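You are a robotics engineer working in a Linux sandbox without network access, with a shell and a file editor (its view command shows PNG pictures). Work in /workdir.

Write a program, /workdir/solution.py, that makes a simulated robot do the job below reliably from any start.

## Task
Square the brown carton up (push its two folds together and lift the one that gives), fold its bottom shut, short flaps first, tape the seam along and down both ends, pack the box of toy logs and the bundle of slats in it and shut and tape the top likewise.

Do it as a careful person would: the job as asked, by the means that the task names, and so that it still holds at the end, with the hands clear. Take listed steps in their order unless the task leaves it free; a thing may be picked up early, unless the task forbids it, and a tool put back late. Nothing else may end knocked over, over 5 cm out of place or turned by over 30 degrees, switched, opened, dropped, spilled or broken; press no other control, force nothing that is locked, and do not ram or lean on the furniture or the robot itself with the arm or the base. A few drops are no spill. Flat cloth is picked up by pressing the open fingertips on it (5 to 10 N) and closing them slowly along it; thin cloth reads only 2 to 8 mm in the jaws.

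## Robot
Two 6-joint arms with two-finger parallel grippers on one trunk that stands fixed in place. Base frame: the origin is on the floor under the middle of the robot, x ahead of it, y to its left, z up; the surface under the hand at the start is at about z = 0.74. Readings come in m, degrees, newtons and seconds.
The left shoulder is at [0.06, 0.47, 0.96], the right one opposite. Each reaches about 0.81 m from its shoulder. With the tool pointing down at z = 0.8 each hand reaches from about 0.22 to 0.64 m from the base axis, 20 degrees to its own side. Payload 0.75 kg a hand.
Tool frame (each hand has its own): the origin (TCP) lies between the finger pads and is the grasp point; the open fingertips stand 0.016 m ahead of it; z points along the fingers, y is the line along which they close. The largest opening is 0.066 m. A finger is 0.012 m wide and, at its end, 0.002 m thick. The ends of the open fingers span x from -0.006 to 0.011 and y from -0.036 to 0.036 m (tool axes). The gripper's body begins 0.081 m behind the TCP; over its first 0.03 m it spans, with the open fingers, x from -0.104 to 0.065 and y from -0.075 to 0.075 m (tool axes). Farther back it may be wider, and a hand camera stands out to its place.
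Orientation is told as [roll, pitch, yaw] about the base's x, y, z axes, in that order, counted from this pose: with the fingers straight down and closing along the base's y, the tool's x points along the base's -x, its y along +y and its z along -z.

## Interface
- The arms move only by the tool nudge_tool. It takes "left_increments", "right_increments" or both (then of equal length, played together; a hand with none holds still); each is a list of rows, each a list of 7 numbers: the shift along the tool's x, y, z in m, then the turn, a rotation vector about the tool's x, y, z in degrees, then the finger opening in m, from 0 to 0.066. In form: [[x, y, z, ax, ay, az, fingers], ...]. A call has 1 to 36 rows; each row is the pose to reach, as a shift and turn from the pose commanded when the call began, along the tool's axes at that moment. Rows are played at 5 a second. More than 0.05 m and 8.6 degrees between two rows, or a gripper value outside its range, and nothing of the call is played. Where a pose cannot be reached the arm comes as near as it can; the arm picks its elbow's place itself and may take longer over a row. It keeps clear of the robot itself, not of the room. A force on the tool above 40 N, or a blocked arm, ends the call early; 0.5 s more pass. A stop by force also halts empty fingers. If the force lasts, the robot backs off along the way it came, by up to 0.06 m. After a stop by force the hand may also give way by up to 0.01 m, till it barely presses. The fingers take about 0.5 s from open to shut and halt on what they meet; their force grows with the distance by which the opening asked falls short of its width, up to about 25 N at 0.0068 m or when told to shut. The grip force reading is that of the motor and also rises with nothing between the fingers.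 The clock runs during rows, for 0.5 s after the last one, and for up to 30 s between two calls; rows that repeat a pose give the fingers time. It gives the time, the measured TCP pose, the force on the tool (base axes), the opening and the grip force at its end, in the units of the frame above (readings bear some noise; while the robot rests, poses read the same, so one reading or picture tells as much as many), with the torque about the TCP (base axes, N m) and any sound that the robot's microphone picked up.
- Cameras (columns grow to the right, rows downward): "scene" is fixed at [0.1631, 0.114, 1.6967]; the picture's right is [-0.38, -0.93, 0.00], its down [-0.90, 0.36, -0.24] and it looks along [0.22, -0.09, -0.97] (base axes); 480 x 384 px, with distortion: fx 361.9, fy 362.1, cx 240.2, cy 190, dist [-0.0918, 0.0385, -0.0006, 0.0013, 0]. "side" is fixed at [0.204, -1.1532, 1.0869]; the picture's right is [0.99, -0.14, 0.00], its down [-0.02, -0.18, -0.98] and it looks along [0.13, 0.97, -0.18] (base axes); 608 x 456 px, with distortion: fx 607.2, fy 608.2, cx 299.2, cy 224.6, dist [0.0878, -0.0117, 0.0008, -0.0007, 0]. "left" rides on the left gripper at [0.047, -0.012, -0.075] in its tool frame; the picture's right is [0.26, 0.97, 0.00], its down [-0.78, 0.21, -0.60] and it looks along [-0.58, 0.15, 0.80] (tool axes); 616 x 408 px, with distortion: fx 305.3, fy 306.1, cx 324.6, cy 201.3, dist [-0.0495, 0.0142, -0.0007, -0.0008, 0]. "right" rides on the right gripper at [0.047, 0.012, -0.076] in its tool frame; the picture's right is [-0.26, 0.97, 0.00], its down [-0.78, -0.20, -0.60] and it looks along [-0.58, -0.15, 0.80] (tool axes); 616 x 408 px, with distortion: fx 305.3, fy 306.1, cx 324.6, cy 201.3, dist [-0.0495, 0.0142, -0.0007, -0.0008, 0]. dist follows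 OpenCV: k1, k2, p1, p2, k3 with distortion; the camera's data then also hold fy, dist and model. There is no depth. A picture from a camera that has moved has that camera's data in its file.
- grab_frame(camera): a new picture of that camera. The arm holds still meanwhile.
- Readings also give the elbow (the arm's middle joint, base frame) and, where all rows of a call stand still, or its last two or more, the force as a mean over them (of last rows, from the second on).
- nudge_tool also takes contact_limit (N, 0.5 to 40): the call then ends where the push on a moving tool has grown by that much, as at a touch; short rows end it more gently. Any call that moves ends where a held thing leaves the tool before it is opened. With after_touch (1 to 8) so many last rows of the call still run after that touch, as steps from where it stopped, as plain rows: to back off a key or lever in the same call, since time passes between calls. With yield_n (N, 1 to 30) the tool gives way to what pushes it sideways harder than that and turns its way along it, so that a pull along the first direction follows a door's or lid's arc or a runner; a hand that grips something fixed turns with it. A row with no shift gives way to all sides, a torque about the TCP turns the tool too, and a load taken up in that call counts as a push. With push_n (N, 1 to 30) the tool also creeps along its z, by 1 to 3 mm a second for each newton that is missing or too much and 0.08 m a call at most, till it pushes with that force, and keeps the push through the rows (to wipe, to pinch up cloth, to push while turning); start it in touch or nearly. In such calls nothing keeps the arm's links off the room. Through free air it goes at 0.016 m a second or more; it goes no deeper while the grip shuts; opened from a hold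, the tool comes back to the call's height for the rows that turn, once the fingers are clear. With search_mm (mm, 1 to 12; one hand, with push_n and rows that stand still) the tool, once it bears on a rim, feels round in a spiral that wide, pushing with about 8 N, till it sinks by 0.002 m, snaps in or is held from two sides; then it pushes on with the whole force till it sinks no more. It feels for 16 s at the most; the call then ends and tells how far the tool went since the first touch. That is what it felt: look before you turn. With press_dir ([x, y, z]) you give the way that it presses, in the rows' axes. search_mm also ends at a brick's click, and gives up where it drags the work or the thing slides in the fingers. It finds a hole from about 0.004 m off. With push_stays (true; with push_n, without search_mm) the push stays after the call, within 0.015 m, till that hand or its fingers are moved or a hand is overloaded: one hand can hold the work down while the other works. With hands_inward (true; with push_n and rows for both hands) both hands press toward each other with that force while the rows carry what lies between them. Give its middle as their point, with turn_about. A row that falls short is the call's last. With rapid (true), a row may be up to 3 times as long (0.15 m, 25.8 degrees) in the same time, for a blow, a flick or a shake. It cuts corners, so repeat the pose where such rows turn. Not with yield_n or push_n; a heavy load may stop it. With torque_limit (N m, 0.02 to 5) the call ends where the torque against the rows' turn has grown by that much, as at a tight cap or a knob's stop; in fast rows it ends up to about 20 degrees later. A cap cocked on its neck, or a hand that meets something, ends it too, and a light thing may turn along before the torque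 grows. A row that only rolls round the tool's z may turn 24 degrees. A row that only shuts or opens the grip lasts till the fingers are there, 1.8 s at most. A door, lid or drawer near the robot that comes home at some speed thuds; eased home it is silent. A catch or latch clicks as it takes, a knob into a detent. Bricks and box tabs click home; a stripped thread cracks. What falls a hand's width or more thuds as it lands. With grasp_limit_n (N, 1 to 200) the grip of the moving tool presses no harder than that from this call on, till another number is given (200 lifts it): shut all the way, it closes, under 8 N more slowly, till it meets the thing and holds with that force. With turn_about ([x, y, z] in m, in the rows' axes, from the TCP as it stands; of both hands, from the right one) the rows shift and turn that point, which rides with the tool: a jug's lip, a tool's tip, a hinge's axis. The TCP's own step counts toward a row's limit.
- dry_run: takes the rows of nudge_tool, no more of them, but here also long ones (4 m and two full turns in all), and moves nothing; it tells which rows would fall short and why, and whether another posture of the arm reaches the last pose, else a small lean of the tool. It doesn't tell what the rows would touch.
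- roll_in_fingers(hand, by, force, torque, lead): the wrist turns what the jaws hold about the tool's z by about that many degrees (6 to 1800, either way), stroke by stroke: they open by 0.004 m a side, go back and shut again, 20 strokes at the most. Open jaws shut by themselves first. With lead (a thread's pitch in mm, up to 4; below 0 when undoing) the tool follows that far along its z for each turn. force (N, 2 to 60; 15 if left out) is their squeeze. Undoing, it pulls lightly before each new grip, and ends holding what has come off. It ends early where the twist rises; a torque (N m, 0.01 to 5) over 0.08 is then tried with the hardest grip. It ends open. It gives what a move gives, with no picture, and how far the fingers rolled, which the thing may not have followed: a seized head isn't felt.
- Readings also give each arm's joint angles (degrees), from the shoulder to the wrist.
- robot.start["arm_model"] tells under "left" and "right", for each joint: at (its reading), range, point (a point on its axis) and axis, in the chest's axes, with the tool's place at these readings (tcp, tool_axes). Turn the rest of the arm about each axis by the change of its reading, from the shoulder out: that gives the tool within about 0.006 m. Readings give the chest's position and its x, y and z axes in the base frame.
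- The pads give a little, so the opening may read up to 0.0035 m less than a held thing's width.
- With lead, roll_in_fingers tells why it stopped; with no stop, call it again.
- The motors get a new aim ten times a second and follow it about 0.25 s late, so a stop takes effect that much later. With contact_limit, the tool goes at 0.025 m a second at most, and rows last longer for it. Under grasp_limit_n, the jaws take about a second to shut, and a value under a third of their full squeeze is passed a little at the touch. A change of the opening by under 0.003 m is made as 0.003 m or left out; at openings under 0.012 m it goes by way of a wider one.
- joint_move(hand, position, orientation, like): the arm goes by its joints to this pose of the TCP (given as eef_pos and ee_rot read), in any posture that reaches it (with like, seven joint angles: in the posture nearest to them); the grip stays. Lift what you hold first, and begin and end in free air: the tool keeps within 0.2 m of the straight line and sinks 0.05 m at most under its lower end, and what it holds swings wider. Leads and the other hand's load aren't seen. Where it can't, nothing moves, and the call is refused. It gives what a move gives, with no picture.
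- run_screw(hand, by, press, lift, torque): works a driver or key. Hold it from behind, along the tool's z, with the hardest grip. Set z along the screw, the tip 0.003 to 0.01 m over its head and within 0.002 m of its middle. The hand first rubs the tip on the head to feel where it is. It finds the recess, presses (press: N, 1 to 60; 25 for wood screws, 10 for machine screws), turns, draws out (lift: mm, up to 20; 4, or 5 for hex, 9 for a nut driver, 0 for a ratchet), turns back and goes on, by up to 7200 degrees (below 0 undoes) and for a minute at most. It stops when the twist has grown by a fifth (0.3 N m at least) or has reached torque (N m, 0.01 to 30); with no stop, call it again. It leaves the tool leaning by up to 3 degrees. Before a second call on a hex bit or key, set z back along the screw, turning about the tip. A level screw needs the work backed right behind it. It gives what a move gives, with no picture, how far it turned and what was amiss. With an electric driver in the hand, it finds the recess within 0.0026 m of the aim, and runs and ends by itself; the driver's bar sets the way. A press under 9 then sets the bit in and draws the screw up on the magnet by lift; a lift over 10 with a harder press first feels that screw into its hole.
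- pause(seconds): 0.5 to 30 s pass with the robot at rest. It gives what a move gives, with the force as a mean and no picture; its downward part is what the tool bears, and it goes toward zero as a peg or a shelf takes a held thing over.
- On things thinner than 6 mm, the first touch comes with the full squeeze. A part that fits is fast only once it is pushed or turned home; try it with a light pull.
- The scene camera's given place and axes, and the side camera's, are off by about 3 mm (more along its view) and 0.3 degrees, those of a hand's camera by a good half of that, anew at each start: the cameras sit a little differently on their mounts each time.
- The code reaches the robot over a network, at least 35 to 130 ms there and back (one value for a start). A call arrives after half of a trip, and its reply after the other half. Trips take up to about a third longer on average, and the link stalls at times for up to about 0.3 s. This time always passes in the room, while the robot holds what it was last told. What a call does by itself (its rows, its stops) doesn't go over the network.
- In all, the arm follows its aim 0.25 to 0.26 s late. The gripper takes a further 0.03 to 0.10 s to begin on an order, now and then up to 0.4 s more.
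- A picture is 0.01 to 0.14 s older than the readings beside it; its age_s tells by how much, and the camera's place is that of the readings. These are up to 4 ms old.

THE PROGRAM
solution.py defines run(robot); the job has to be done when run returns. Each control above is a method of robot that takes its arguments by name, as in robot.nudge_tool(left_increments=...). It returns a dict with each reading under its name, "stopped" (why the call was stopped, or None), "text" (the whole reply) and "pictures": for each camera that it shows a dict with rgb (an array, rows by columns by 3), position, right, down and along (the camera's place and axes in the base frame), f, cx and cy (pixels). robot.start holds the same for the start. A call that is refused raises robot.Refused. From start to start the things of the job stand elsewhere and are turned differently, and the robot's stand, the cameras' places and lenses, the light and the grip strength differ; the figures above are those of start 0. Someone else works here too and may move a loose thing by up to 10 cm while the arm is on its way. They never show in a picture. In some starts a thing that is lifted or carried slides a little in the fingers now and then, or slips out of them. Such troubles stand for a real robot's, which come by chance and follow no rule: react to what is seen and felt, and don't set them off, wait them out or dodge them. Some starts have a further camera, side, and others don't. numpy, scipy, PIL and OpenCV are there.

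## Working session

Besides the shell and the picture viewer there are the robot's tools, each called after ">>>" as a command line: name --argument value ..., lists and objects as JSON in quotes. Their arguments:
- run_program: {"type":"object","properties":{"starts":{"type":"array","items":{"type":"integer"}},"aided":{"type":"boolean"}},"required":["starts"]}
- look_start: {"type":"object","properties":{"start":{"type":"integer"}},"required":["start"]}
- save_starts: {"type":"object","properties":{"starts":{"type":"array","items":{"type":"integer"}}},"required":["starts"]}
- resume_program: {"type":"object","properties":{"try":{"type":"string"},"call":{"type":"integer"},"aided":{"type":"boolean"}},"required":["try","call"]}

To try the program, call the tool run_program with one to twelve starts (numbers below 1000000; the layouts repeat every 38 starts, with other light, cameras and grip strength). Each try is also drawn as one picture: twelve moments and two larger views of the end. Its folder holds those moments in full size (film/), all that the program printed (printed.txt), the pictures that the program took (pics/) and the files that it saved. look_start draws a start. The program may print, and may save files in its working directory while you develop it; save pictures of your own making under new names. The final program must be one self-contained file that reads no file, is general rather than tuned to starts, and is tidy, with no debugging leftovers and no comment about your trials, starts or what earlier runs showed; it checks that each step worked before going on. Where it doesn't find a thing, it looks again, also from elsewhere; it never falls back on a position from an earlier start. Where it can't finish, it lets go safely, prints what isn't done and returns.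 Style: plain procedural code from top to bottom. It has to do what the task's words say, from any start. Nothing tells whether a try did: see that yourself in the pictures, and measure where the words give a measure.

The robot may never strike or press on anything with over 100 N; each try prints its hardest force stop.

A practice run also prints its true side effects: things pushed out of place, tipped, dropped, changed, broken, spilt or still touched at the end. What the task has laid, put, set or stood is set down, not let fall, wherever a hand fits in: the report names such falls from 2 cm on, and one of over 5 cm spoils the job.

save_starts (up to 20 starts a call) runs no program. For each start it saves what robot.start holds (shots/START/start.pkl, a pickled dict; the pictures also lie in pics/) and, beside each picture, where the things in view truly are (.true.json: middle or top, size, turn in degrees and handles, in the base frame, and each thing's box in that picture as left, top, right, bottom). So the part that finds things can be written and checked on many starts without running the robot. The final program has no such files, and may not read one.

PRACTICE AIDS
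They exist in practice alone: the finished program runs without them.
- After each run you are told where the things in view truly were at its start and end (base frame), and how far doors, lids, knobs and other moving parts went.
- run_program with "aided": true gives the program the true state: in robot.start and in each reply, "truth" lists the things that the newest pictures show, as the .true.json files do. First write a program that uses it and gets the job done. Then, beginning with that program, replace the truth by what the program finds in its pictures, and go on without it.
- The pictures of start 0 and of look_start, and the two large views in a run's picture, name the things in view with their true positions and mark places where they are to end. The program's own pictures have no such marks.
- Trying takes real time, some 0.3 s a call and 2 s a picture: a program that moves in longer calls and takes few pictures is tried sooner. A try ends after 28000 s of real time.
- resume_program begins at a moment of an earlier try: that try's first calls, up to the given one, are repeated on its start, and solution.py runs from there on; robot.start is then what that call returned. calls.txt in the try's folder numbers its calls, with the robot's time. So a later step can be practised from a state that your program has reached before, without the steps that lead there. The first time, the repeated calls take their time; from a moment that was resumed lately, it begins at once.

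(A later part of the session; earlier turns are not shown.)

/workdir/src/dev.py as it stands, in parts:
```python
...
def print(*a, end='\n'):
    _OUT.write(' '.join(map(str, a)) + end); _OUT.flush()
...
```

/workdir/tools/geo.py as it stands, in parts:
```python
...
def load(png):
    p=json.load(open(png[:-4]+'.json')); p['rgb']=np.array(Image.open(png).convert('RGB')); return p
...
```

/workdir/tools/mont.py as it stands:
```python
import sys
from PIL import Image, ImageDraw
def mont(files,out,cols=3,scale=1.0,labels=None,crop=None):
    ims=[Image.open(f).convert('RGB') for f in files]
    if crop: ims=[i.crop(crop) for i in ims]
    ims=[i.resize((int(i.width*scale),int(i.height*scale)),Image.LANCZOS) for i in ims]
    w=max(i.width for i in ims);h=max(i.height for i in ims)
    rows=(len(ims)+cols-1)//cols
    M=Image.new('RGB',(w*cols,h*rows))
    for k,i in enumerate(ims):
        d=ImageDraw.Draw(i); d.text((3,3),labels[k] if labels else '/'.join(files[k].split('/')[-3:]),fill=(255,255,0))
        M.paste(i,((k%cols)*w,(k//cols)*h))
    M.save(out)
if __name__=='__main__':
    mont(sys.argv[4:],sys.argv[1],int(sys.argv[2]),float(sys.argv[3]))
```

```bash
cd /workdir; cat src/job.py
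```

```text
TABLE = 0.74
TIP_FRONT, TIP_END, TIP_BACK = (np.array([x, 0, 0.016]) for x in (-0.001, 0.0045, 0.008))
ROLLER = np.array([0.2325, -0.0345, 0])
GUN_MIDDLE = np.array([0.094, 0.018, 0])
GUN_GRIP = (np.array([0.036, 0, -0.011]), aim(0, 55, 180))
GUN_UPRIGHT = np.array([[0, 0, 1.0], [0, 1, 0], [-1, 0, 0]])
WORK_HEADING = 128


def spot(box, along, across=0, height=0):
    """A point given in mm to the left of, behind and above the reference point of a carton (point, heading)."""
    return box[0] + (level(box[1]) * along + level(box[1] - 90) * across + UP * height) / 1000


def inward(h, box):
    return box[1] + 90 - 90 * SIDE[h]


def from_end(h, box, along, across, height, opening=66, dip=45, part=TIP_BACK):
    """A hand that comes from its own end of the carton, its fingertips that many mm from the middle."""
    return at(spot(box, -SIDE[h] * along, across, height), aim(inward(h, box), dip), part, opening / 1000)


def raised(box, z):
    return np.array([box[0][0], box[0][1], z]), box[1]


def folding_pose(h, flat, wall, push, shift):
    """Where a hand holds its fold of the flat carton when the short walls have risen to the given angle."""
    sin, cos = np.sin(np.radians(wall)), np.cos(np.radians(wall))
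    slide = np.interp(wall, [20, 75], [0, shift])
    if h == "left":
        dip = np.interp(wall, [10, 60, 90], [72, 64, 42])
        rise = np.interp(wall, [60, 90], [0, 26])
        return from_end(h, flat, 105 + 4 * sin - slide - push / 2 - rise * cos / sin, 0,
                        12 * np.cos(np.radians(dip)) + rise, 55, dip, TIP_FRONT)
    radius = np.interp(wall, [20, 60, 90], [140, 135, 125])
    return from_end(h, flat, 105 + 4 * sin + slide - push / 2 + radius * cos, 0, 4 + radius * sin, 55,
                    np.interp(wall, [20, 90], [75, 55]), TIP_FRONT)


def shearing_pose(tube, wall, radius):
    sin, cos = np.sin(np.radians(wall)), np.cos(np.radians(wall))
    return from_end("right", tube, 105 + radius * cos + 8 * sin, 0, 4 + radius * sin - 8 * cos, 55,
                    np.interp(wall, [90, 130], [58, 75]), TIP_FRONT)


def square_up(flat):
    """Pushes the two folds together, lifts the right one and bends the creases over until they stay square."""
    shift = 45
    ready = {h: folding_pose(h, flat, 2, -30, shift) for h in HANDS}
    for h in HANDS:
        jump(h, shifted(ready[h], UP * 0.15), ready[h])
    both(lambda h: shifted(ready[h], UP * 0.02))
    both(lambda h: ready[h], step=0.005)
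    for steps in ([(2, 0), (2, 20), (2, 30), (6, 30), (12, 30), (20, 25)], [(30, 15), (45, 8), (60, 4), (75, 0), (90, 0)]):
        both(lambda h: [folding_pose(h, flat, wall, push, shift) for wall, push in steps], step=0.005)
        watch("square")
    slid = (where("left", TIP_FRONT) - flat[0]) @ level(flat[1]) * 1000 - 109
    tube = (spot(flat, slid), flat[1])
    move(left=from_end("left", tube, 190, 0, 170, 66, 45), step=0.02)
    move(right=[shearing_pose(tube, wall, 131) for wall in (95, 105, 115, 125, 135, 138)], step=0.005)
    watch("over")
    move(right=[shearing_pose(tube, *w) for w in ((130, 134), (110, 134), (100, 138), (90, 141), (80, 145))], step=0.006)
    move(right=from_end("right", tube, 190, 0, 190, 66, 50), step=0.02)
    return tube


def clamp_pose(h, box, spin, dip, gap):
    """The shut left hand is a pivot on its end wall; the open right hand is spun about the carton's long axis."""
    if h == "left":
        return at(spot(box, 112 + gap), aim(-90, 38), TIP_END, 0.0)
    axes = turn(level(box[1]), spin) @ aim(inward(h, box), dip)
    return at(spot(box, -109 - gap - 5.5 * abs(np.sin(np.radians(dip)))), axes, TIP_END, OPEN)


def carrying_path(h, start, goal, spins, dips, lift, swerve):
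    """From the grip at the start up, round and down to the grip at the goal."""
    path = [clamp_pose(h, start, spins[0], dips[0], -12)]
    for t in np.linspace(0, 1, 13):
        box = (start[0] + (goal[0] - start[0]) * t, start[1] + (goal[1] - start[1]) * t + swerve * np.sin(np.pi * t))
        path.append(clamp_pose(h, raised(box, lift), np.interp(t, [0, 1], spins), np.interp(t, [0, 1], dips), -12))
    return path + [clamp_pose(h, goal, spins[1], dips[1], -12)]


def carry(start, goal, spins, dips, lift, swerve):
    """Clamps the carton between its end walls, turns it about its long axis and sets it down."""
    ready = {h: clamp_pose(h, start, spins[0], dips[0], 25) for h in HANDS}
    path = {h: carrying_path(h, start, goal, spins, dips, lift, swerve) for h in HANDS}
    for h in HANDS:
        jump(h, shifted(ready[h], UP * 0.16), ready[h], *path[h])
    both(lambda h: ready[h], step=0.02)
    both(lambda h: path[h][0], step=0.005)
    watch("clamped")
    both(lambda h: path[h][1], step=0.012, swing=5)
    watch("lifted")
    both(lambda h: path[h][2:8], step=0.012, swing=5)
    watch("half")
    both(lambda h: path[h][8:-1], step=0.012, swing=5)
    watch("turned")
    both(lambda h: path[h][-1], step=0.006)
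    both(lambda h: clamp_pose(h, goal, spins[1], dips[1], 25), step=0.008)
    both(lambda h: shifted(clamp_pose(h, goal, spins[1], dips[1], 40), UP * 0.2), step=0.025)


def stand_up(tube, place):
    carry(raised(tube, TABLE + 0.089), (spot(place, 0, 15, 114), place[1]), (30, 120), (32, -38), TABLE + 0.18, -5)


def turn_over(box, place):
    carry(raised(box, TABLE + 0.118), raised(place, TABLE + 0.047), (180, 0), (-40, 48), TABLE + 0.195, -18)


def astride(h, lid, finger, along, across, height, roll, opening, newtons=0, dip=45):
    """A hand astride the long flap on its left, placed by its inner (-1) or outer (1) fingertip."""
    part = np.array([0.008 if finger < 0 else 0.002, finger * opening / 2000, 0.016])
    point = spot(lid, -SIDE[h] * along, -SIDE[h] * across, height)
    return pressing(at(point, aim(inward(h, lid), dip, roll), part, opening / 1000), newtons)


def fold_short_flaps(lid, depth):
    """Pushes each short flap in with two fingertips, which also keeps the carton square."""
    def path(*rows):
        return lambda h: [pressing(from_end(h, lid, along, 0, z, 56), newtons) for along, z, newtons in rows]
    for h in HANDS:
        jump(h, *path((170, 110, 0), (135, 50, 0))(h), astride(h, lid, -1, 89, 32, -10, 90, 66))
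    both(path((135, 50, 0)), step=0.02)
    both(path((107, 50, 0), (87, 42, 0), (77, 24, 1), (77, 5, 4), (82, -depth, 7)), step=0.006)
    watch("short")
    both(path((82, 10, 0), (100, 35, 0), (135, 50, 0)), step=0.012)


def fold_long_flaps(lid):
    """One finger of each hand keeps a short flap down while the other rolls a long flap over it."""
    def path(finger, *rows):
        return lambda h: [astride(h, lid, finger, *row) for row in rows]
    both(path(-1, (135, 34, 50, 0, 66), (100, 34, 40, 0, 66), (86, 32, 24, 15, 66)), step=0.015)
    both(path(-1, (86, 32, 5, 25, 66, 2), (89, 32, -10, 30, 66, 10), (89, 32, -10, 40, 66, 20)), step=0.006)
    watch("pressed")
    both(path(-1, (89, 32, -8, 55, 66, 22), (89, 32, -7, 65, 66, 22), (89, 32, -6, 75, 62, 22), (89, 32, -6, 90, 52, 22)),
         step=0.003, swing=3)
    watch("rolled")
    for h in HANDS[::-1]:
        move(**{h: path(1, (53, 33, 28, 90, 48, 9, 55), (55, 34, 27, 90, 48, 6, 65), (58, 34, 26, 90, 54, 6, 72),
                        (62, 35, 24, 90, 66, 6, 74))(h)}, step=0.004, swing=3)
        watch("out")
        move(**{h: astride(h, lid, 1, 62, 34, 2, 90, 66, 14, 74)}, step=0.005)
        watch("down")
    move(left=[astride("left", lid, 1, 62, 36, 45, 90, 66, 0, 74), astride("left", lid, 1, 70, 36, 75, 90, 66, 0, 65),
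               from_end("left", lid, 70, 12, 75, dip=50), from_end("left", lid, 60, 12, 50, dip=50)], step=0.015)
    move(left=[from_end("left", lid, 58, 10, 25, dip=50), pressing(from_end("left", lid, 58, 3, 2, dip=50), 14)], step=0.006)
    move(right=[astride("right", lid, 1, 62, 34, 30, 90, 66, 0, 74), astride("right", lid, 1, 160, 32, 100, 90, 66, 0, 60)], step=0.015)
    watch("shut")


def gun_pose(lid, along, height, lean, across=0):
    """The tool pose for the gun's roller at that place over the seam, its handle leaning ahead by lean degrees."""
    grip, axes = S["gun"]
    gun = turn(UP, lid[1] + 90) @ turn(X, lean) @ GUN_UPRIGHT
    return spot(lid, along, across, height) + gun @ (grip - ROLLER), gun @ axes


def handle_pose(gun, grip):
    return gun[0] + turn(UP, gun[1]) @ grip[0], turn(UP, gun[1]) @ grip[1]


def take_gun(gun):
    hold = handle_pose(gun, GUN_GRIP)
    move(right=(np.array([0.40, -0.42, 1.02]), None, OPEN))
    jump("right", shifted(hold, UP * 0.2), hold)
    move(right=[shifted(hold, UP * 0.08), hold], step=0.014)
    move(right=[(*hold, 0.0)] * 4)
    S["gun"] = GUN_GRIP
    S["load"]["right"] = GUN_GRIP[1].T @ (GUN_MIDDLE - GUN_GRIP[0])
    move(right=shifted(hold, UP * 0.10), step=0.012)
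    move(right=shifted(hold, UP * 0.30), step=0.025)


def lay_gun_down(gun):
    hold = handle_pose(gun, S["gun"])
    jump("right", shifted(hold, UP * 0.25), hold)
    move(right=[shifted(hold, UP * 0.05)], step=0.02)
    move(right=shifted(hold, UP * 0.002), step=0.005)
    S["load"]["right"] = None
    move(right=[(*hold, OPEN)] * 3 + [shifted(hold, UP * 0.2)], step=0.02)


def side_hold(lid, height):
    return at(spot(lid, 35, 56, height), aim(lid[1] + 132, 50), TIP_BACK, 0.0)


def tape_seam(lid):
    """Rolls tape up the right end, along the seam and down the left end, and cuts it there."""
    def roll(*rows, **options):
        move(right=[gun_pose(lid, *row) for row in rows], **{"step": 0.005, "swing": 3, **options})
        watch("roll", lid)
    jump("right", *[gun_pose(lid, *w) for w in ((-175, 60, -25), (-145, -50, -48), (-110, 10, -25), (100, 0, -10), (102, -44, 56))])
    S["gun"] = gun_in_hand()
    roll((-160, 10, -40), (-145, -50, -48), step=0.015, swing=4)
    S["gun"] = gun_in_hand()
    roll((-108, -50, -48))
    roll((-108, -15, -48))
    roll((-108, 5, -45), (-108, 17, -35))
    roll((-102, 4, -20), (-85, -2, -10))
    roll((-5, -2, -10))
    move(left=[from_end("left", lid, 60, 0, 30), from_end("left", lid, 80, 30, 40, 0), side_hold(lid, 40)], step=0.012, swing=5)
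    move(left=side_hold(lid, -20), step=0.006)
    roll((90, -2, -10))
    roll((106, 0, 0), (116, -2, 10))
    roll((114, -8, 25), (108, -8, 56))
    roll((102, -10, 56))
    roll((102, -44, 56))
    roll((103, -44, 45))
    roll((105, -44, 28))
    roll((135, -40, 22), (140, 50, 15), step=0.01)
    move(right=[gun_pose(lid, 60, 80, 0), gun_pose(lid, -170, 90, -20)], step=0.025)
    move(left=[side_hold(lid, 40), from_end("left", lid, 170, 0, 120, 66, 50)], step=0.02)


def splay_flaps(lid):
    """Bends the two long flaps outwards, so that a hand fits between them."""
    def pose(h, angle, radius=56, newtons=0):
        sin, cos = np.sin(np.radians(angle)), np.cos(np.radians(angle))
        return (*from_end(h, lid, 0, -SIDE[h] * (72 + radius * sin - 5 * cos), radius * cos + 4 * sin, 0, 56, TIP_END),
                -SIDE[h] * newtons * level(lid[1] - 90))
    for h in HANDS:
        jump(h, from_end(h, lid, 150, -SIDE[h] * 50, 150, 0, 56), pose(h, -20, 110), pose(h, 45))
    both(lambda h: [from_end(h, lid, 0, -SIDE[h] * 50, z, 0, 56, TIP_END) for z in (110, 54)], step=0.015)
    both(lambda h: [pose(h, 0), *(pose(h, angle, 56, 4) for angle in (15, 30, 43))], step=0.005)
    watch("splay")
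    both(lambda h: [pose(h, angle) for angle in (25, -5)], step=0.01)
    both(lambda h: [from_end(h, lid, along, -SIDE[h] * 60, z, 0, 56, TIP_END) for along, z in ((0, 110), (190, 160))], step=0.02)


def pack(name, box, floor):
    """Takes one of the goods from the table and sets it down in the carton."""
    (point, heading), (_, width, height) = find_goods(name), GOODS[name]
    rest = (floor - TABLE + height) * 1000 - 18
    way_in = [from_end("left", raised(box, TABLE), along, 0, z, 0, 59, TIP_END) for along, z in
              ((110, 215), (30, 205), (-24, 140), (-24, rest + 25), (-24, rest))]
    grip = np.array([point[0], point[1], TABLE + height - 0.018])
    holds = [at(grip + level(heading + flip) * 0.004, aim(heading + flip, 59), TIP_END) for flip in (0, 180)]
    holds = [hold for hold in holds if posture("left", [shifted(hold, UP * 0.08), hold]) is not None]
    hold = min(holds, key=lambda hold: gap(hold, way_in[-1])[1])
    lifted = (hold[0] + UP * 0.15 - 0.04 * unit(hold[0] - shoulder("left")), hold[1])
    move(left=(S["cmd"]["left"][0], None, OPEN))
    jump("left", lifted, hold, lifted, *way_in)
    move(left=shifted(hold, UP * 0.05), step=0.02)
    move(left=hold, step=0.008)
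    move(left=[(*hold, 0.0)] * 4)
    move(left=[shifted(hold, UP * 0.05), lifted, *way_in[:2]], step=0.02, swing=6)
    watch("over box")
    move(left=way_in[2:4], step=0.012, swing=3)
    watch("entering")
    move(left=shifted(way_in[-1], -UP * 0.003), step=0.006)
    watch("in box")
    loose = min(width + 0.016, OPEN)
    move(left=[(*way_in[-1][:2], loose)] * 3 + [(*pose[:2], loose) for pose in way_in[-2::-1]], step=0.016, swing=4)
    watch("packed")


GOODS = {"box of toy logs": (0.125, 0.052, 0.042), "bundle of slats": (0.15, 0.032, 0.03)}


def close_side(box, top):
    lid = raised(box, top)
    fold_short_flaps(lid, 12 if top > 0.87 else 3)
    fold_long_flaps(lid)
    gun = find_gun()
    take_gun(gun)
    tape_seam(raised(find_carton("shut", box), top + 0.002))
    lay_gun_down(gun)
```

```bash
cd /workdir; cat src/dev.py; echo ------; cat exp/g6.py; echo -----; cat tools/build.py; echo ----; cat tools/fake.py
```

```text
import json as _js, pickle as _pk, base64 as _b64, copy as _copy, traceback as _tb
np.set_printoptions(precision=4, suppress=True, linewidth=200)
_LOG = []
_OUT = open('log.txt', 'w')
def print(*a, end='\n'):
    _OUT.write(' '.join(map(str, a)) + end); _OUT.flush()
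TRUTH = {}
def mm(v): return np.round(np.asarray(v) * 1000).astype(int)
class _Proxy:
    def __init__(s, robot, n0):
        s._r = robot; s._n = n0; s.start = robot.start; s.Refused = robot.Refused; s._pend = None
        s._truth(robot.start)
    def _truth(s, r):
        if 'truth' in r:
            TRUTH['_new'] = [t['name'] for t in r['truth']]
            for t in r['truth']: TRUTH[t['name']] = t
    def _snap(s):
        if _LOG: _LOG[-1]['S'] = _copy.deepcopy({k: v for k, v in S.items() if k != 'robot' and not k.startswith('_')})
    def _flush(s):
        if s._pend is None: return
        n, name, kw, r = s._pend; s._pend = None
        o = f"#{n} t{r['time_s']:.0f}"
        for h in HANDS:
            if h + '_increments' in kw or kw.get('hand') == h or name == 'pause':
                p = S['at'][h][0]
                o += f" | {h[0]} {mm(p)} e{mm(p-S['cmd'][h][0])} a{gap(S['at'][h],S['cmd'][h])[1]:.1f} F{np.round(r[h+'_ft_force']).astype(int)} w{r[h+'_gripper_width']*1000:.1f}"
        known = ('time_s', 'left_', 'right_', 'chest', 'left joints', 'right joints', 'stops so far')
        ex = [l for l in r['text'].split('\n') if not l.startswith(known)]
        print(o.replace('  ', ' ').replace('[ ', '['), *ex)
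    def __getattr__(s, name):
        def f(**kw):
            s._snap(); s._flush()
            s._n += 1
            r = getattr(s._r, name)(**kw)
            s._truth(r)
            for c, pc in r.get('pictures', {}).items():
                cv2.imwrite(f'p{s._n:04d}_{c}.png', pc['rgb'][..., ::-1])
                _js.dump({k: (np.asarray(v).tolist()) for k, v in pc.items() if k != 'rgb'}, open(f'p{s._n:04d}_{c}.json', 'w'))
            _LOG.append(dict(n=s._n, name=name, kw=kw, reply={k: v for k, v in r.items() if k not in ('pictures',)}))
            if 'time_s' in r: s._pend = (s._n, name, kw, r)
            return r
        return f
def say(*a):
    S['robot']._flush(); print(*a)
def tr(tag=''):
    o = tag + ' '
    sh = {'front': 'F', 'back': 'B', 'left': 'L', 'right': 'R', 'bottom': 'b', 'top': 't', 'wall': 'w', 'flap': ''}
    for n in sorted(TRUTH.get('_new', []), key=lambda n: n.split()[-2:][::-1] + n.split()[2:3]):
        t = TRUTH[n]
        if 'now' in t and n.startswith('brown'): o += ''.join(sh[w] for w in n.split()[2:]) + f"={t[chr(110)+chr(111)+chr(119)]:g} "
    for n in ('brown carton', 'red tape gun'):
        if n in TRUTH.get('_new', []):
            t = TRUTH[n]; o += f"| {n[-6:]} {t['centre']} y{t['yaw']} t{t['tilt']} "
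    say(o)
def snap(*cams):
    for c in cams or ('side',):
        look(c)
    tr(f"  pic {S['robot']._n}")
def run(robot):
    px = _Proxy(robot, _RESUME[0] if _RESUME else 0)
    try:
        if _RESUME:
            S.update(_pk.loads(_b64.b64decode(_RESUME[1]))); S['robot'] = px
        else:
            begin(px)
        start(); experiment()
    except Exception:
        px._flush(); print(_tb.format_exc())
    finally:
        px._snap(); px._flush()
        _pk.dump(_LOG, open('log.pkl', 'wb'))
OFFS = {2: ([0.08,0.19,-0.11,0.01,-0.07,2.12], [1.21,0.06,0.32,-4.25,-0.16,-0.96]),
        4: ([-1.57,-0.16,0.01,4.88,-0.73,-1.43], [-0.9,0.17,-0.2,1.37,0.14,2.24]),
        23: ([-0.01,-0.15,0.35,1.36,-0.97,1.38], [0.68,0.05,0.16,-3.13,1.49,-1.79])}
def known(s):
    for h, o in zip(HANDS, OFFS[s]): set_offsets(h, np.array(o))
CAM={'left':(np.array([0.047,-0.012,-0.075]),unit([-0.58,0.15,0.80])),'right':(np.array([0.047,0.012,-0.076]),unit([-0.58,-0.15,0.80]))}
def view(h,target,R,dist,*g):
    o,a=CAM[h]; return (np.array(target)-R@(o+a*dist),R,*g)
def ang(tag=''):
    o=''
    for n in sorted(TRUTH['_new'],key=lambda n:n.split()[-2:][::-1]):
        if n.endswith('flap') or n.endswith('left wall'): o+=' '+''.join(w[0] for w in n.split()[2:4])+'=%.0f'%TRUTH[n]['now']
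    return o
def watch(tag,lid=None):
    if not WATCH: return
    look(WATCH); 
    if lid is None: tr(f"  pic {S['robot']._n} {tag}")
    else:
        t=TRUTH['red tape gun']; hp=np.array(t['handles'][0]); R=S['at']['right'][1]@S['gun'][1].T
        d=R.T@(np.array(t['centre'])-hp); pry=heading_of(d)-10.8; piv=np.degrees(np.arctan2(d[2],d[0]))
        G=R@turn(UP,pry)@turn(Y,-piv); c,yaw=lid; f=lambda p:mm([(p-c)@level(yaw),(p-c)@level(yaw-90),(p-c)[2]])
        lean=np.degrees(np.arctan2(-G[:,0]@level(yaw),-G[2,0]))
        tr(f"  pic {S['robot']._n} roller {f(hp+G@ROLLER)} read {f(S['at']['right'][0]+R@(ROLLER-S['gun'][0]))} lean {lean:.0f} pry {pry:.0f} piv {piv:.0f}")
WATCH='scene'
def tr(tag=''):
    if not TRUTH: return
    o=tag+ang()
    for k,v in ((' lt=-0',''),(' rt=-0',''),(' lt=0',''),(' rt=0',''),(' ft=0',''),(' bt=0',''),(' ft=-0',''),(' bt=-0',''),(' lb=90',''),(' rb=90',''),(' fb=90',''),(' bb=90','')): o=o.replace(k,v)
    c=carton()
    if c: o+=f" | C{mm(c[0])} y{c[1]:.0f}"
    say(o)
def carton():
    N=TRUTH.get('_new',[]); g=lambda n,k='centre':np.array(TRUTH[n][k],float)
    if 'brown carton' in N and 'brown carton back wall' in N:
        c=(g('brown carton')+g('brown carton back wall'))/2
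        ax=[g(n,'axis') for n in N if n.endswith('flap') and ('front' in n or 'back' in n)]
        if ax: return c,heading_of(ax[0])%180
    if 'brown carton left wall' in N and 'brown carton right wall' in N:
        a,b=g('brown carton left wall'),g('brown carton right wall'); return (a+b)/2,heading_of(a-b)%180
def find_carton(state,box):
    look('scene'); tr('  find '+state); c=carton()
    return (np.array([c[0][0],c[0][1],TABLE]),c[1]) if c else box
def find_flat():
    look('scene'); t=TRUTH['brown carton']; return np.array([*t['centre'][:2],TABLE]),t['yaw']+180
def find_goods(name):
    look('scene'); t=TRUTH[name]; return np.array(t['centre']),t['yaw']
def find_gun():
    look('scene'); t=TRUTH['red tape gun']; return np.array(t['handles'][0]),t['yaw']
def gun_in_hand():
    look('scene'); t=TRUTH['red tape gun']; p,Rt=S['at']['right']; R=Rt@S['gun'][1].T; hp=np.array(t['handles'][0])
    d=R.T@(np.array(t['centre'])-hp); pry=heading_of(d)-10.8; piv=np.degrees(np.arctan2(d[2],d[0]))
    if 'red tape gun' not in TRUTH['_new'] or abs(pry)>30: say('  gun unseen'); return S['gun']
    G=R@turn(UP,pry)@turn(Y,-piv); say('  gun pry %.1f piv %.1f'%(pry,piv),mm(G.T@(p-hp))); return G.T@(p-hp),G.T@Rt
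def start():
    S.setdefault('load',{h:None for h in HANDS}); S.setdefault('push',{h:np.zeros(3) for h in HANDS})

def inspect(lid):
    for h in HANDS:
        R=aim(inward(h,lid),35 if lid[0][2]>0.87 else 55); pose=view(h,spot(lid,-SIDE[h]*109,0,-25),R,0.17 if lid[0][2]>0.87 else 0.15)
        jump(h,pose); look(h)
------
def experiment():
    global WATCH
    WATCH='side'
    lid=(np.array([0.358,-0.097,0.834]),129)
    def roll(*rows, **options):
        move(right=[gun_pose(lid, *row) for row in rows], **{"step": 0.005, "swing": 3, **options})
        watch("roll", lid)
    roll((-5, -2, -10))
    move(left=[from_end("left", lid, 60, 0, 30), from_end("left", lid, 80, 30, 40, 0), side_hold(lid, 40)], step=0.012, swing=5)
    move(left=side_hold(lid, -20), step=0.006)
    roll((90, -2, -10))
    roll((106, 0, 0), (116, -2, 10))
    roll((114, -8, 25), (108, -8, 56))
    roll((102, -10, 56))
    roll((102, -36, 56))
    roll((103, -36, 45))
    roll((105, -36, 28))
    roll((135, -32, 22))
    roll((140, 50, 15), step=0.01)
    move(right=[gun_pose(lid, 60, 80, 0), gun_pose(lid, -170, 90, -20)], step=0.025)
    move(left=[side_hold(lid, 40), from_end("left", lid, 170, 0, 120, 66, 50)], step=0.02)
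    lay_gun_down((np.array([0.362,-0.382,0.769]),0))
    snap('scene','side')
    inspect(lid)
-----
import sys,pickle,base64,glob,os
# build.py exp.py [try call]
src=''.join(open(f).read() for f in open('src/parts').read().split())
res='None'
if len(sys.argv)>2:
    d=glob.glob(f'runs/{int(sys.argv[2]):03d}_*')[0] if sys.argv[2].isdigit() else 'runs/'+sys.argv[2]
    L=pickle.load(open(d+'/log.pkl','rb'))
    n=int(sys.argv[3]) if len(sys.argv)>3 else L[-1]['n']
    e=[x for x in L if x['n']==n][0]
    res=repr((n,base64.b64encode(pickle.dumps(e['S'])).decode()))
    open('.resume','w').write(os.path.basename(d)[:3])
    print('resume',os.path.basename(d),n)
open('solution.py','w').write(src+f'_RESUME={res}\n'+open('src/dev.py').read()+open(sys.argv[1]).read())
compile(open('solution.py').read(),'solution.py','exec')
----
import sys,os,pickle,numpy as np
from scipy.spatial.transform import Rotation as Rot
src=open('solution.py').read(); st=pickle.load(open(f'shots/{sys.argv[1] if len(sys.argv)>1 else 2}/start.pkl','rb'))
os.makedirs('/tmp/fake',exist_ok=True); os.chdir('/tmp/fake'); G={}; exec(compile(src,'solution.py','exec'),G); S=G['S']
class F:
    Refused=Exception; start=st; t=0; rng={}
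    def rep(s,**new):
        r=dict(time_s=s.t,stopped=None,text='')
        for h in G['HANDS']:
            if h in new:
                q=new[h][0]; q=q+G['sag'](h,q); w=new[h][1]
                s.rng.setdefault(h,[]).append(q)
            else: q=S['joints'][h]; w=S['width'][h]
            p,R=G['forward'](h,q)
            r.update({h+'_eef_pos':p,h+'_ee_rot':Rot.from_matrix(R@G['TOOL_DOWN']).as_euler('xyz',degrees=True),h+'_joint angles':np.insert(q,2,0),h+'_ft_force':np.zeros(3),h+'_moment':np.zeros(3),h+'_gripper_width':w,h+'_grasp_force':0})
        return r
    def nudge_tool(s,**k):
        new={}
        for h in G['HANDS']:
            if h+'_increments' in k:
                p,R=S['sent'][h]; q=S['joints'][h]; last=np.zeros(7); rows=np.array(k[h+'_increments'])
                for r in rows:
                    if np.linalg.norm(r[:3]-last[:3])>0.05 or (Rot.from_rotvec(last[3:6],degrees=True).inv()*Rot.from_rotvec(r[3:6],degrees=True)).magnitude()>np.radians(8.6): print('ROW TOO LONG',h,r-last)
                    last=r; n=G['inverse'](h,p+R@r[:3],R@Rot.from_rotvec(r[3:6],degrees=True).as_matrix(),q)
                    if np.abs(n-q).max()>25: print('FAST JOINT',h,S['robot']._n,np.round(q),np.round(n))
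                    q=n
                new[h]=(q,r[6])
        s.t+=0.2*len(rows)+0.6; return s.rep(**new)
    def joint_move(s,hand,position,orientation,like):
        s.t+=2; return s.rep(**{hand:(G['inverse'](hand,np.array(position),Rot.from_euler('xyz',orientation,degrees=True).as_matrix()@G['TOOL_DOWN'],np.delete(like,2)),S['width'][hand])})
    def pause(s,seconds): s.t+=seconds; return s.rep()
    def grab_frame(s,camera): return dict(pictures={camera:st['pictures'].get(camera,st['pictures']['scene'])})
if G['_RESUME']:
    import glob; G['TRUTH']['_new']=[]
    for d in glob.glob('/workdir/runs/%s_*'%open('/workdir/.resume').read()):
        for e in pickle.load(open(d+'/log.pkl','rb')):
            if e['n']<=G['_RESUME'][0]:
                for t in e['reply'].get('truth',[]): G['TRUTH'][t['name']]=t
f=F(); G['run'](f); t=open('log.txt').read()
print('fake time %.0f'%f.t, t[t.index('Traceback'):][-700:] if 'Traceback' in t else 'ok')
for h,q in f.rng.items(): print(h,np.min(q,0).round(),np.max(q,0).round())
```

View /workdir/start0/pics/000_scene.png

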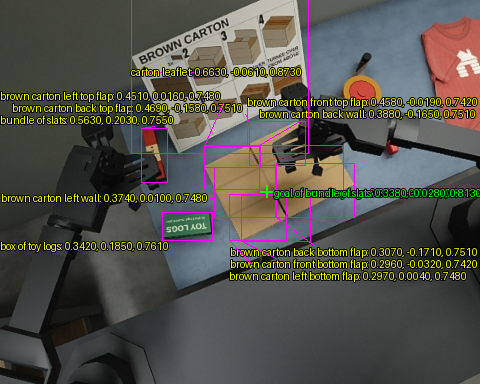

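```bash
cd /workdir; cat runs/064_start2/log.txt | tail -40; grep -n "" runs/051_start2/log.txt | sed -n 1,200p | grep -i -A2 -B2 "rip\|snap" | tail -50; cat tools/show.py
```

```text
#207 t381 | r [413 -151 1035] e[1 0 15] a2.5 F[8 4 4] w21.8 heard: rip
  pic 208 roller [ 4  1 15] read [-2  9 14] lean -12 pry -1 piv 2 lt=90 ft=90 bt=90 rt=90 lw=91 | C[358 -97 787] y129
#209 t385 | l [381 -29 892] e[1 1 1] a0.1 F[-9 9 1] w0.0
#210 t388 | l [384 -34 853] e[4 -3 21] a2.3 F[-1 5 18] w0.0
#211 t392 | r [355 -76 1033] e[3 2 13] a2.6 F[-4 -8 3] w21.8 heard: rip, rip, rip
  pic 212 roller [104   2  16] read [95 10 13] lean -14 pry -2 piv 2 ft=90 lt=90 bt=90 rt=90 lw=91 | C[358 -98 787] y129
#213 t397 | r [292  -4 1032] e[-1 0 -1] a0.2 F[-2 -11 -6] w22.1
  pic 214 roller [127  -3  -3] read [117  -1  -3] lean 7 pry -3 piv 0 ft=90 lt=90 bt=90 rt=90 lw=91 | C[358 -98 787] y129
#215 t404 | r [203 103 966] e[-3 1 -2] a1.3 F[0 -22 -4] w22.1
  pic 216 roller [123  -6 -20] read [114  -1 -13] lean 52 pry -3 piv 1 ft=90 lt=90 bt=90 rt=90 lw=91 | C[358 -98 787] y129
#217 t405 | r [205 100 968] e[-5 2 2] a1.8 F[-4 26 -5] w22.3
  pic 218 roller [122  -6 -20] read [111   0 -12] lean 51 pry -4 piv 1 ft=90 lt=90 bt=90 rt=90 lw=91 | C[358 -98 787] y129
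#219 t407 | r [205 100 939] e[-5 2 -1] a1.7 F[-2 6 0] w22.5
  pic 220 roller [124  -6 -51] read [110   0 -40] lean 50 pry -5 piv 1 ft=90 lt=90 bt=90 rt=90 lw=91 | C[358 -98 787] y129
#221 t409 | r [226 77 965] e[-3 1 1] a1.0 F[0 21 -5] w22.7
  pic 222 roller [125  -3 -47] read [108   0 -37] lean 38 pry -6 piv 0 ft=90 lt=90 bt=90 rt=90 lw=91 | C[358 -98 787] y129
#223 t412 | r [257 37 991] e[-4 2 1] a1.6 F[0 17 -5] w22.7 heard: snap
  pic 224 roller [131  -3 -41] read [113   0 -37] lean 22 pry -5 piv 1 ft=90 lt=90 bt=90 rt=90 lw=91 | C[358 -98 787] y129
#225 t414 | r [255  43 1001] e[0 -1 1] a0.5 F[0 1 -9] w22.7
  pic 226 roller [153  -2 -35] read [136   1 -31] lean 17 pry -5 piv 0 ft=90 lt=90 bt=90 rt=90 lw=91 | C[358 -98 787] y129
#227 t416 | r [268  27 1085] e[1 -1 1] a0.2 F[0  1 -10] w22.5
  pic 228 roller [157  -1  49] read [139   0  51] lean 10 pry -5 piv -0 ft=90 lt=90 bt=90 rt=90 lw=91 | C[358 -98 787] y129
#229 t421 | r [536 -306 1096] e[0 -2 -1] a0.3 F[-11  0 -10] w21.8
#230 t425 | l [248 38 971] e[0 -1 0] a0.2 F[5 -8 0] w66.1
#231 t429 | r [399 -377 1009] e[2 1 -2] a0.8 F[9 5 -2] w21.8
#232 t431 | r [396 -378 812] e[-1 0 0] a0.3 F[-6 -2 2] w21.8
#233 t434 | r [397 -378 762] e[0 1 -1] a0.2 F[-4 -1 3] w21.8
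#234 t437 | r [397 -378 959] e[0 1 -2] a0.6 F[-1 0 -5] w66.1
  pic 236 lt=90 bt=90 ft=90 rt=90 lw=91 | C[358 -97 787] y129
#237 t438 | l [247 23 834] e[3 -4 11] a1.5 F[0 -1 2] w66.1
#239 t441 | r [455 -233 829] e[0 1 7] a0.9 F[-11 -4  1] w66.1
6:#65 t127 | r [539 -359 960] e[3 -8 2] a2.1 F[16 -7 -5] w21.8
7:  pic 66 roller [-121    0  -56] read [-119    1  -53] lean -45 pry 1 piv 0 bt=-1 lw=91 | C[ 357 -135  856] y128
8:#67 t129 | r [537 -356 992] e[2 -5 0] a2.2 F[2 -2 -10] w22.1 heard: rip
9:  pic 68 roller [-121   -1  -29] read [-117    0  -21] lean -44 pry 3 piv 0 bt=-1 lw=91 | C[ 357 -135  856] y128
10:#69 t132 | r [519 -329 1062] e[0 0 2] a0.5 F[7 -1 -6] w22.0 heard: rip
11:  pic 70 roller [-111    1   14] read [-108    2   19] lean -34 pry 1 piv 0 bt=-1 lw=91 | C[ 357 -135  856] y128
12:#71 t137 | r [459 -254 1103] e[-1 0 14] a2.1 F[8 2 6] w21.8 heard: rip
13:  pic 72 roller [-80  -1  14] read [-82   6  13] lean -11 pry -0 piv 2 bt=-1 lw=91 | C[ 357 -135  856] y128
14:#73 t141 | r [410 -192 1103] e[-1 -1 14] a2.5 F[5 1 3] w21.8 heard: rip, rip, rip
15:  pic 74 roller [ 3 -1 15] read [-2  7 13] lean -12 pry -2 piv 2 bt=-1 lw=91 | C[ 357 -135  856] y128
16:#75 t145 | l [380 -68 961] e[0 1 0] a0.2 F[-10 11 -1] w0.0
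17:#76 t148 | l [383 -71 922] e[3 -2 20] a2.1 F[2 1 19] w0.0
18:#77 t152 | r [353 -115 1102] e[1 1 13] a2.4 F[-2 -7 1] w21.8 heard: rip, rip, rip
19:  pic 78 roller [99  0 14] read [95  8 13] lean -13 pry -1 piv 2 bt=-1 lw=91 | C[ 356 -136  856] y128
20:#79 t157 | r [294 -41 1100] e[0 1 -3] a0.1 F[-2 -11 -9] w22.1
--
24:#83 t166 | r [206  65 1033] e[-6 3 2] a2.0 F[-4 25 -3] w22.9
25:  pic 84 roller [124  -4 -24] read [108   0 -12] lean 50 pry -6 piv 1 bt=-1 lw=91 | C[ 357 -136  856] y128
26:#85 t168 | r [207 65 987] e[-5 2 -2] a2.0 F[-2 -4 -1] w23.0 heard: rip
27:  pic 86 roller [123  -4 -72] read [107   1 -58] lean 50 pry -6 piv 1 bt=-1 lw=91 | C[ 358 -136  856] y129
28:#87 t171 | r [229  39 1021] e[-3 2 3] a1.5 F[-2 20 -3] w23.0
--
30:#89 t173 | r [252  7 1048] e[-6 3 7] a2.0 F[-2 16 0] w23.0
31:  pic 90 roller [137  -3 -52] read [116   2 -47] lean 22 pry -6 piv 1 bt=-1 lw=91 | C[ 358 -136  856] y128
32:#91 t176 | r [268  -9 1155] e[0 0 1] a0.3 F[0  1 -10] w22.7 heard: snap
33:  pic 92 roller [158   1  49] read [140   1  51] lean 10 pry -5 piv -0 bt=-1 lw=91 | C[ 358 -136  856] y128
34:#93 t181 | r [532 -346 1163] e[0 -1 -3] a0.3 F[-12  0 -11] w21.8
import sys,glob,os
sys.path.insert(0,os.path.dirname(__file__))
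from mont import mont
# show.py run [cols scale] [first last] [cam]
d=glob.glob(f'runs/{int(sys.argv[1]):03d}_*')[0]
cols=int(sys.argv[2]) if len(sys.argv)>2 else 3; sc=float(sys.argv[3]) if len(sys.argv)>3 else 0.8
a,b=(int(sys.argv[4]),int(sys.argv[5])) if len(sys.argv)>5 else (0,99999)
cam=sys.argv[6] if len(sys.argv)>6 else '*'
fs=[f for f in sorted(glob.glob(d+f'/p[0-9]*_{cam}.png')) if a<=int(os.path.basename(f)[1:5])<=b]
crop=tuple(map(int,sys.argv[7].split(','))) if len(sys.argv)>7 else None
mont(fs,'v/a.png',cols,sc,[os.path.basename(f)[1:-4] for f in fs],crop)
```

```bash
cd /workdir; python3 tools/show.py 64 3 1.6 212 226 side 280,170,500,390; ls runs/064_start2 | head -50
```

```text
calls.txt
film
film.png
log.pkl
log.txt
p0208_side.json
p0208_side.png
p0212_side.json
p0212_side.png
p0214_side.json
p0214_side.png
p0216_side.json
p0216_side.png
p0218_side.json
p0218_side.png
p0220_side.json
p0220_side.png
p0222_side.json
p0222_side.png
p0224_side.json
p0224_side.png
p0226_side.json
p0226_side.png
p0228_side.json
p0228_side.png
p0235_scene.json
p0235_scene.png
p0236_side.json
p0236_side.png
p0238_left.json
p0238_left.png
p0240_right.json
p0240_right.png
pics
printed.txt
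solution.py
```

View /workdir/v/a.png

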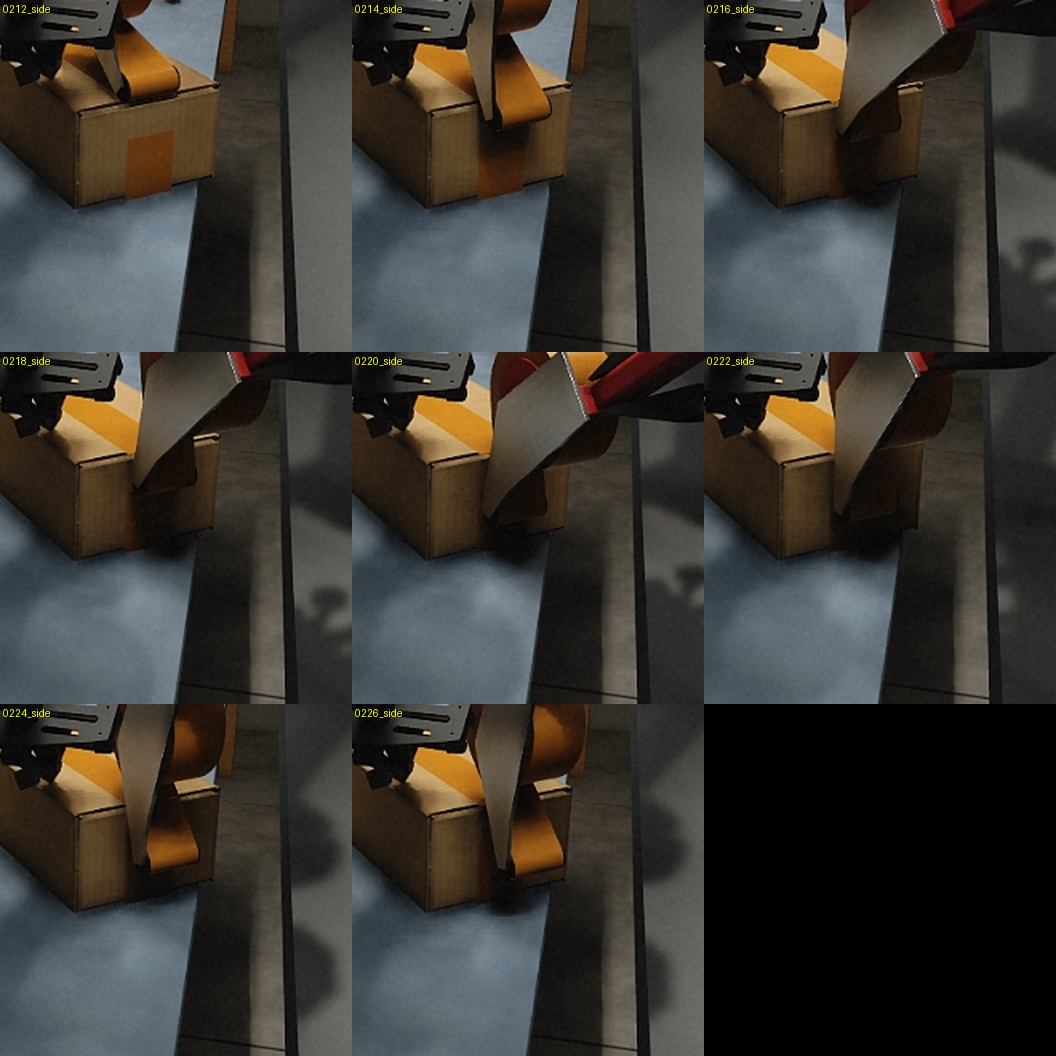

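```bash
cd /workdir; cat tools/geo.py; cat tools/mont.py; python3 - <<'E'
import json,glob
out=[]
for f in glob.glob('shots/*/pics/*_right.true.json')+glob.glob('shots/*/pics/*_side.true.json'):
    d=json.load(open(f))
    for t in (d if isinstance(d,list) else d.get('things',d.values())):
        if isinstance(t,dict) and t.get('name')=='red tape gun':
            b=t.get('box'); out.append(((b[2]-b[0])*(b[3]-b[1]),f,b))
for o in sorted(out)[::-1][:8]: print(o)
E
ls runs/*/p*_right.png | awk -F/ '{print $2}' | uniq -c | tr '\n' ' '
```

```text
import numpy as np, cv2, json, pickle
from PIL import Image
def load(png):
    p=json.load(open(png[:-4]+'.json')); p['rgb']=np.array(Image.open(png).convert('RGB')); return p
def project(p,P):
    P=np.asarray(P,float); d=P-np.array(p['position'])
    x=d@np.array(p['right']);y=d@np.array(p['down']);z=d@np.array(p['along'])
    zz=np.where(z>1e-3,z,np.nan)
    x=x/zz;y=y/zz
    k1,k2,p1,p2,k3=p.get('dist',[0]*5)
    r2=x*x+y*y; k=1+k1*r2+k2*r2**2+k3*r2**3
    xd=x*k+2*p1*x*y+p2*(r2+2*x*x); yd=y*k+p1*(r2+2*y*y)+2*p2*x*y
    return np.stack([p['f']*xd+p['cx'],p.get('fy',p['f'])*yd+p['cy']],-1)
def ray(p,uv):
    uv=np.asarray(uv,float).reshape(-1,1,2)
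    K=np.array([[p['f'],0,p['cx']],[0,p.get('fy',p['f']),p['cy']],[0,0,1]])
    n=cv2.undistortPoints(uv,K,np.array(p.get('dist',[0]*5),float)).reshape(-1,2)
    return n[:,:1]*np.array(p['right'])+n[:,1:]*np.array(p['down'])+np.array(p['along'])
def onplane(p,uv,z):
    r=ray(p,uv); o=np.array(p['position']); return o+r*((z-o[2])/r[:,2:])
def ortho(p,z=0.745,x0=0.1,x1=0.9,y0=-0.7,y1=0.45,res=0.002,grid=True):
    xs=np.arange(x1,x0,-res); ys=np.arange(y1,y0,-res)
    X,Y=np.meshgrid(xs,ys,indexing='ij')
    uv=project(p,np.stack([X,Y,np.full_like(X,z)],-1)).astype(np.float32)
    uv=np.nan_to_num(uv,nan=-1)
    im=cv2.remap(p['rgb'],uv[...,0],uv[...,1],cv2.INTER_CUBIC)
    if grid:
        for x in np.arange(np.ceil(x0*10)/10,x1,0.1):
            for y in np.arange(np.ceil(y0*10)/10,y1,0.1):
                cv2.drawMarker(im,(int(round((y1-y)/res)),int(round((x1-x)/res))),(255,255,0) if abs(y)>1e-6 else (0,255,255),cv2.MARKER_CROSS,5)
    return im
def truecam(d,n,cam):
    import glob
    if str(d).isdigit(): d=glob.glob(f'runs/{int(d):03d}_*')[0]
    p=load(f'{d}/p{n:04d}_{cam}.png')
    if cam in ('left','right'):
        S=[x for x in pickle.load(open(d+'/log.pkl','rb')) if x['n']==n][0]['S']
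        (p0,r0),(p1,r1)=S['read'][cam],S['at'][cam]; M=r1@r0.T
        p['position']=p1+M@(np.array(p['position'])-p0)
        for k in ('right','down','along'): p[k]=M@np.array(p[k])
    return p
def gridview(p,z,x0,x1,y0,y1,res,step=0.02):
    im=ortho(p,z,x0,x1,y0,y1,res,False); im=(255*(im/255.)**0.65).astype(np.uint8)
    for x in np.arange(np.ceil(x0/step)*step,x1,step):
        for y in np.arange(np.ceil(y0/step)*step,y1,step):
            cv2.circle(im,(int(round((y1-y)/res)),int(round((x1-x)/res))),1,(0,255,255),-1)
        cv2.putText(im,'%d'%round(x*1000),(0,int((x1-x)/res)+4),0,0.4,(255,255,0))
    for y in np.arange(np.ceil(y0/step)*step,y1,step): cv2.putText(im,'%d'%round(y*1000),(int((y1-y)/res)-14,10),0,0.35,(255,255,0))
    return im
import sys
from PIL import Image, ImageDraw
def mont(files,out,cols=3,scale=1.0,labels=None,crop=None):
    ims=[Image.open(f).convert('RGB') for f in files]
    if crop: ims=[i.crop(crop) for i in ims]
    ims=[i.resize((int(i.width*scale),int(i.height*scale)),Image.LANCZOS) for i in ims]
    w=max(i.width for i in ims);h=max(i.height for i in ims)
    rows=(len(ims)+cols-1)//cols
    M=Image.new('RGB',(w*cols,h*rows))
    for k,i in enumerate(ims):
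        d=ImageDraw.Draw(i); d.text((3,3),labels[k] if labels else '/'.join(files[k].split('/')[-3:]),fill=(255,255,0))
        M.paste(i,((k%cols)*w,(k//cols)*h))
    M.save(out)
if __name__=='__main__':
    mont(sys.argv[4:],sys.argv[1],int(sys.argv[2]),float(sys.argv[3]))
(40180, 'shots/19/pics/000_right.true.json', [-4, 24, 192, 229])
(37136, 'shots/31/pics/000_right.true.json', [4, 99, 180, 310])
(34953, 'shots/14/pics/000_right.true.json', [66, 22, 249, 213])
(34815, 'shots/7/pics/000_right.true.json', [20, 67, 185, 278])
(34815, 'shots/23/pics/000_right.true.json', [31, 67, 196, 278])
(34125, 'shots/19/pics/000_side.true.json', [242, 372, 617, 463])
(33984, 'shots/29/pics/000_right.true.json', [63, 55, 240, 247])
(32850, 'shots/25/pics/000_right.true.json', [-3, 96, 147, 315])
      1 005_start2      30 006_start2      30 006_start23      30 006_start4       2 008_start2       1 009_start2       1 011_start2       4 015_start2       3 017_start2       1 018_start2       4 024_start2       2 037_start2       2 039_start2       1 044_start2       1 051_start2       1 064_start2 
```

```bash
cd /workdir; python3 tools/show.py 15 2 1.0 0 999 right; cp v/a.png v/b.png; python3 tools/show.py 17 3 0.8 0 999 right
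```

```text
(no output)
```

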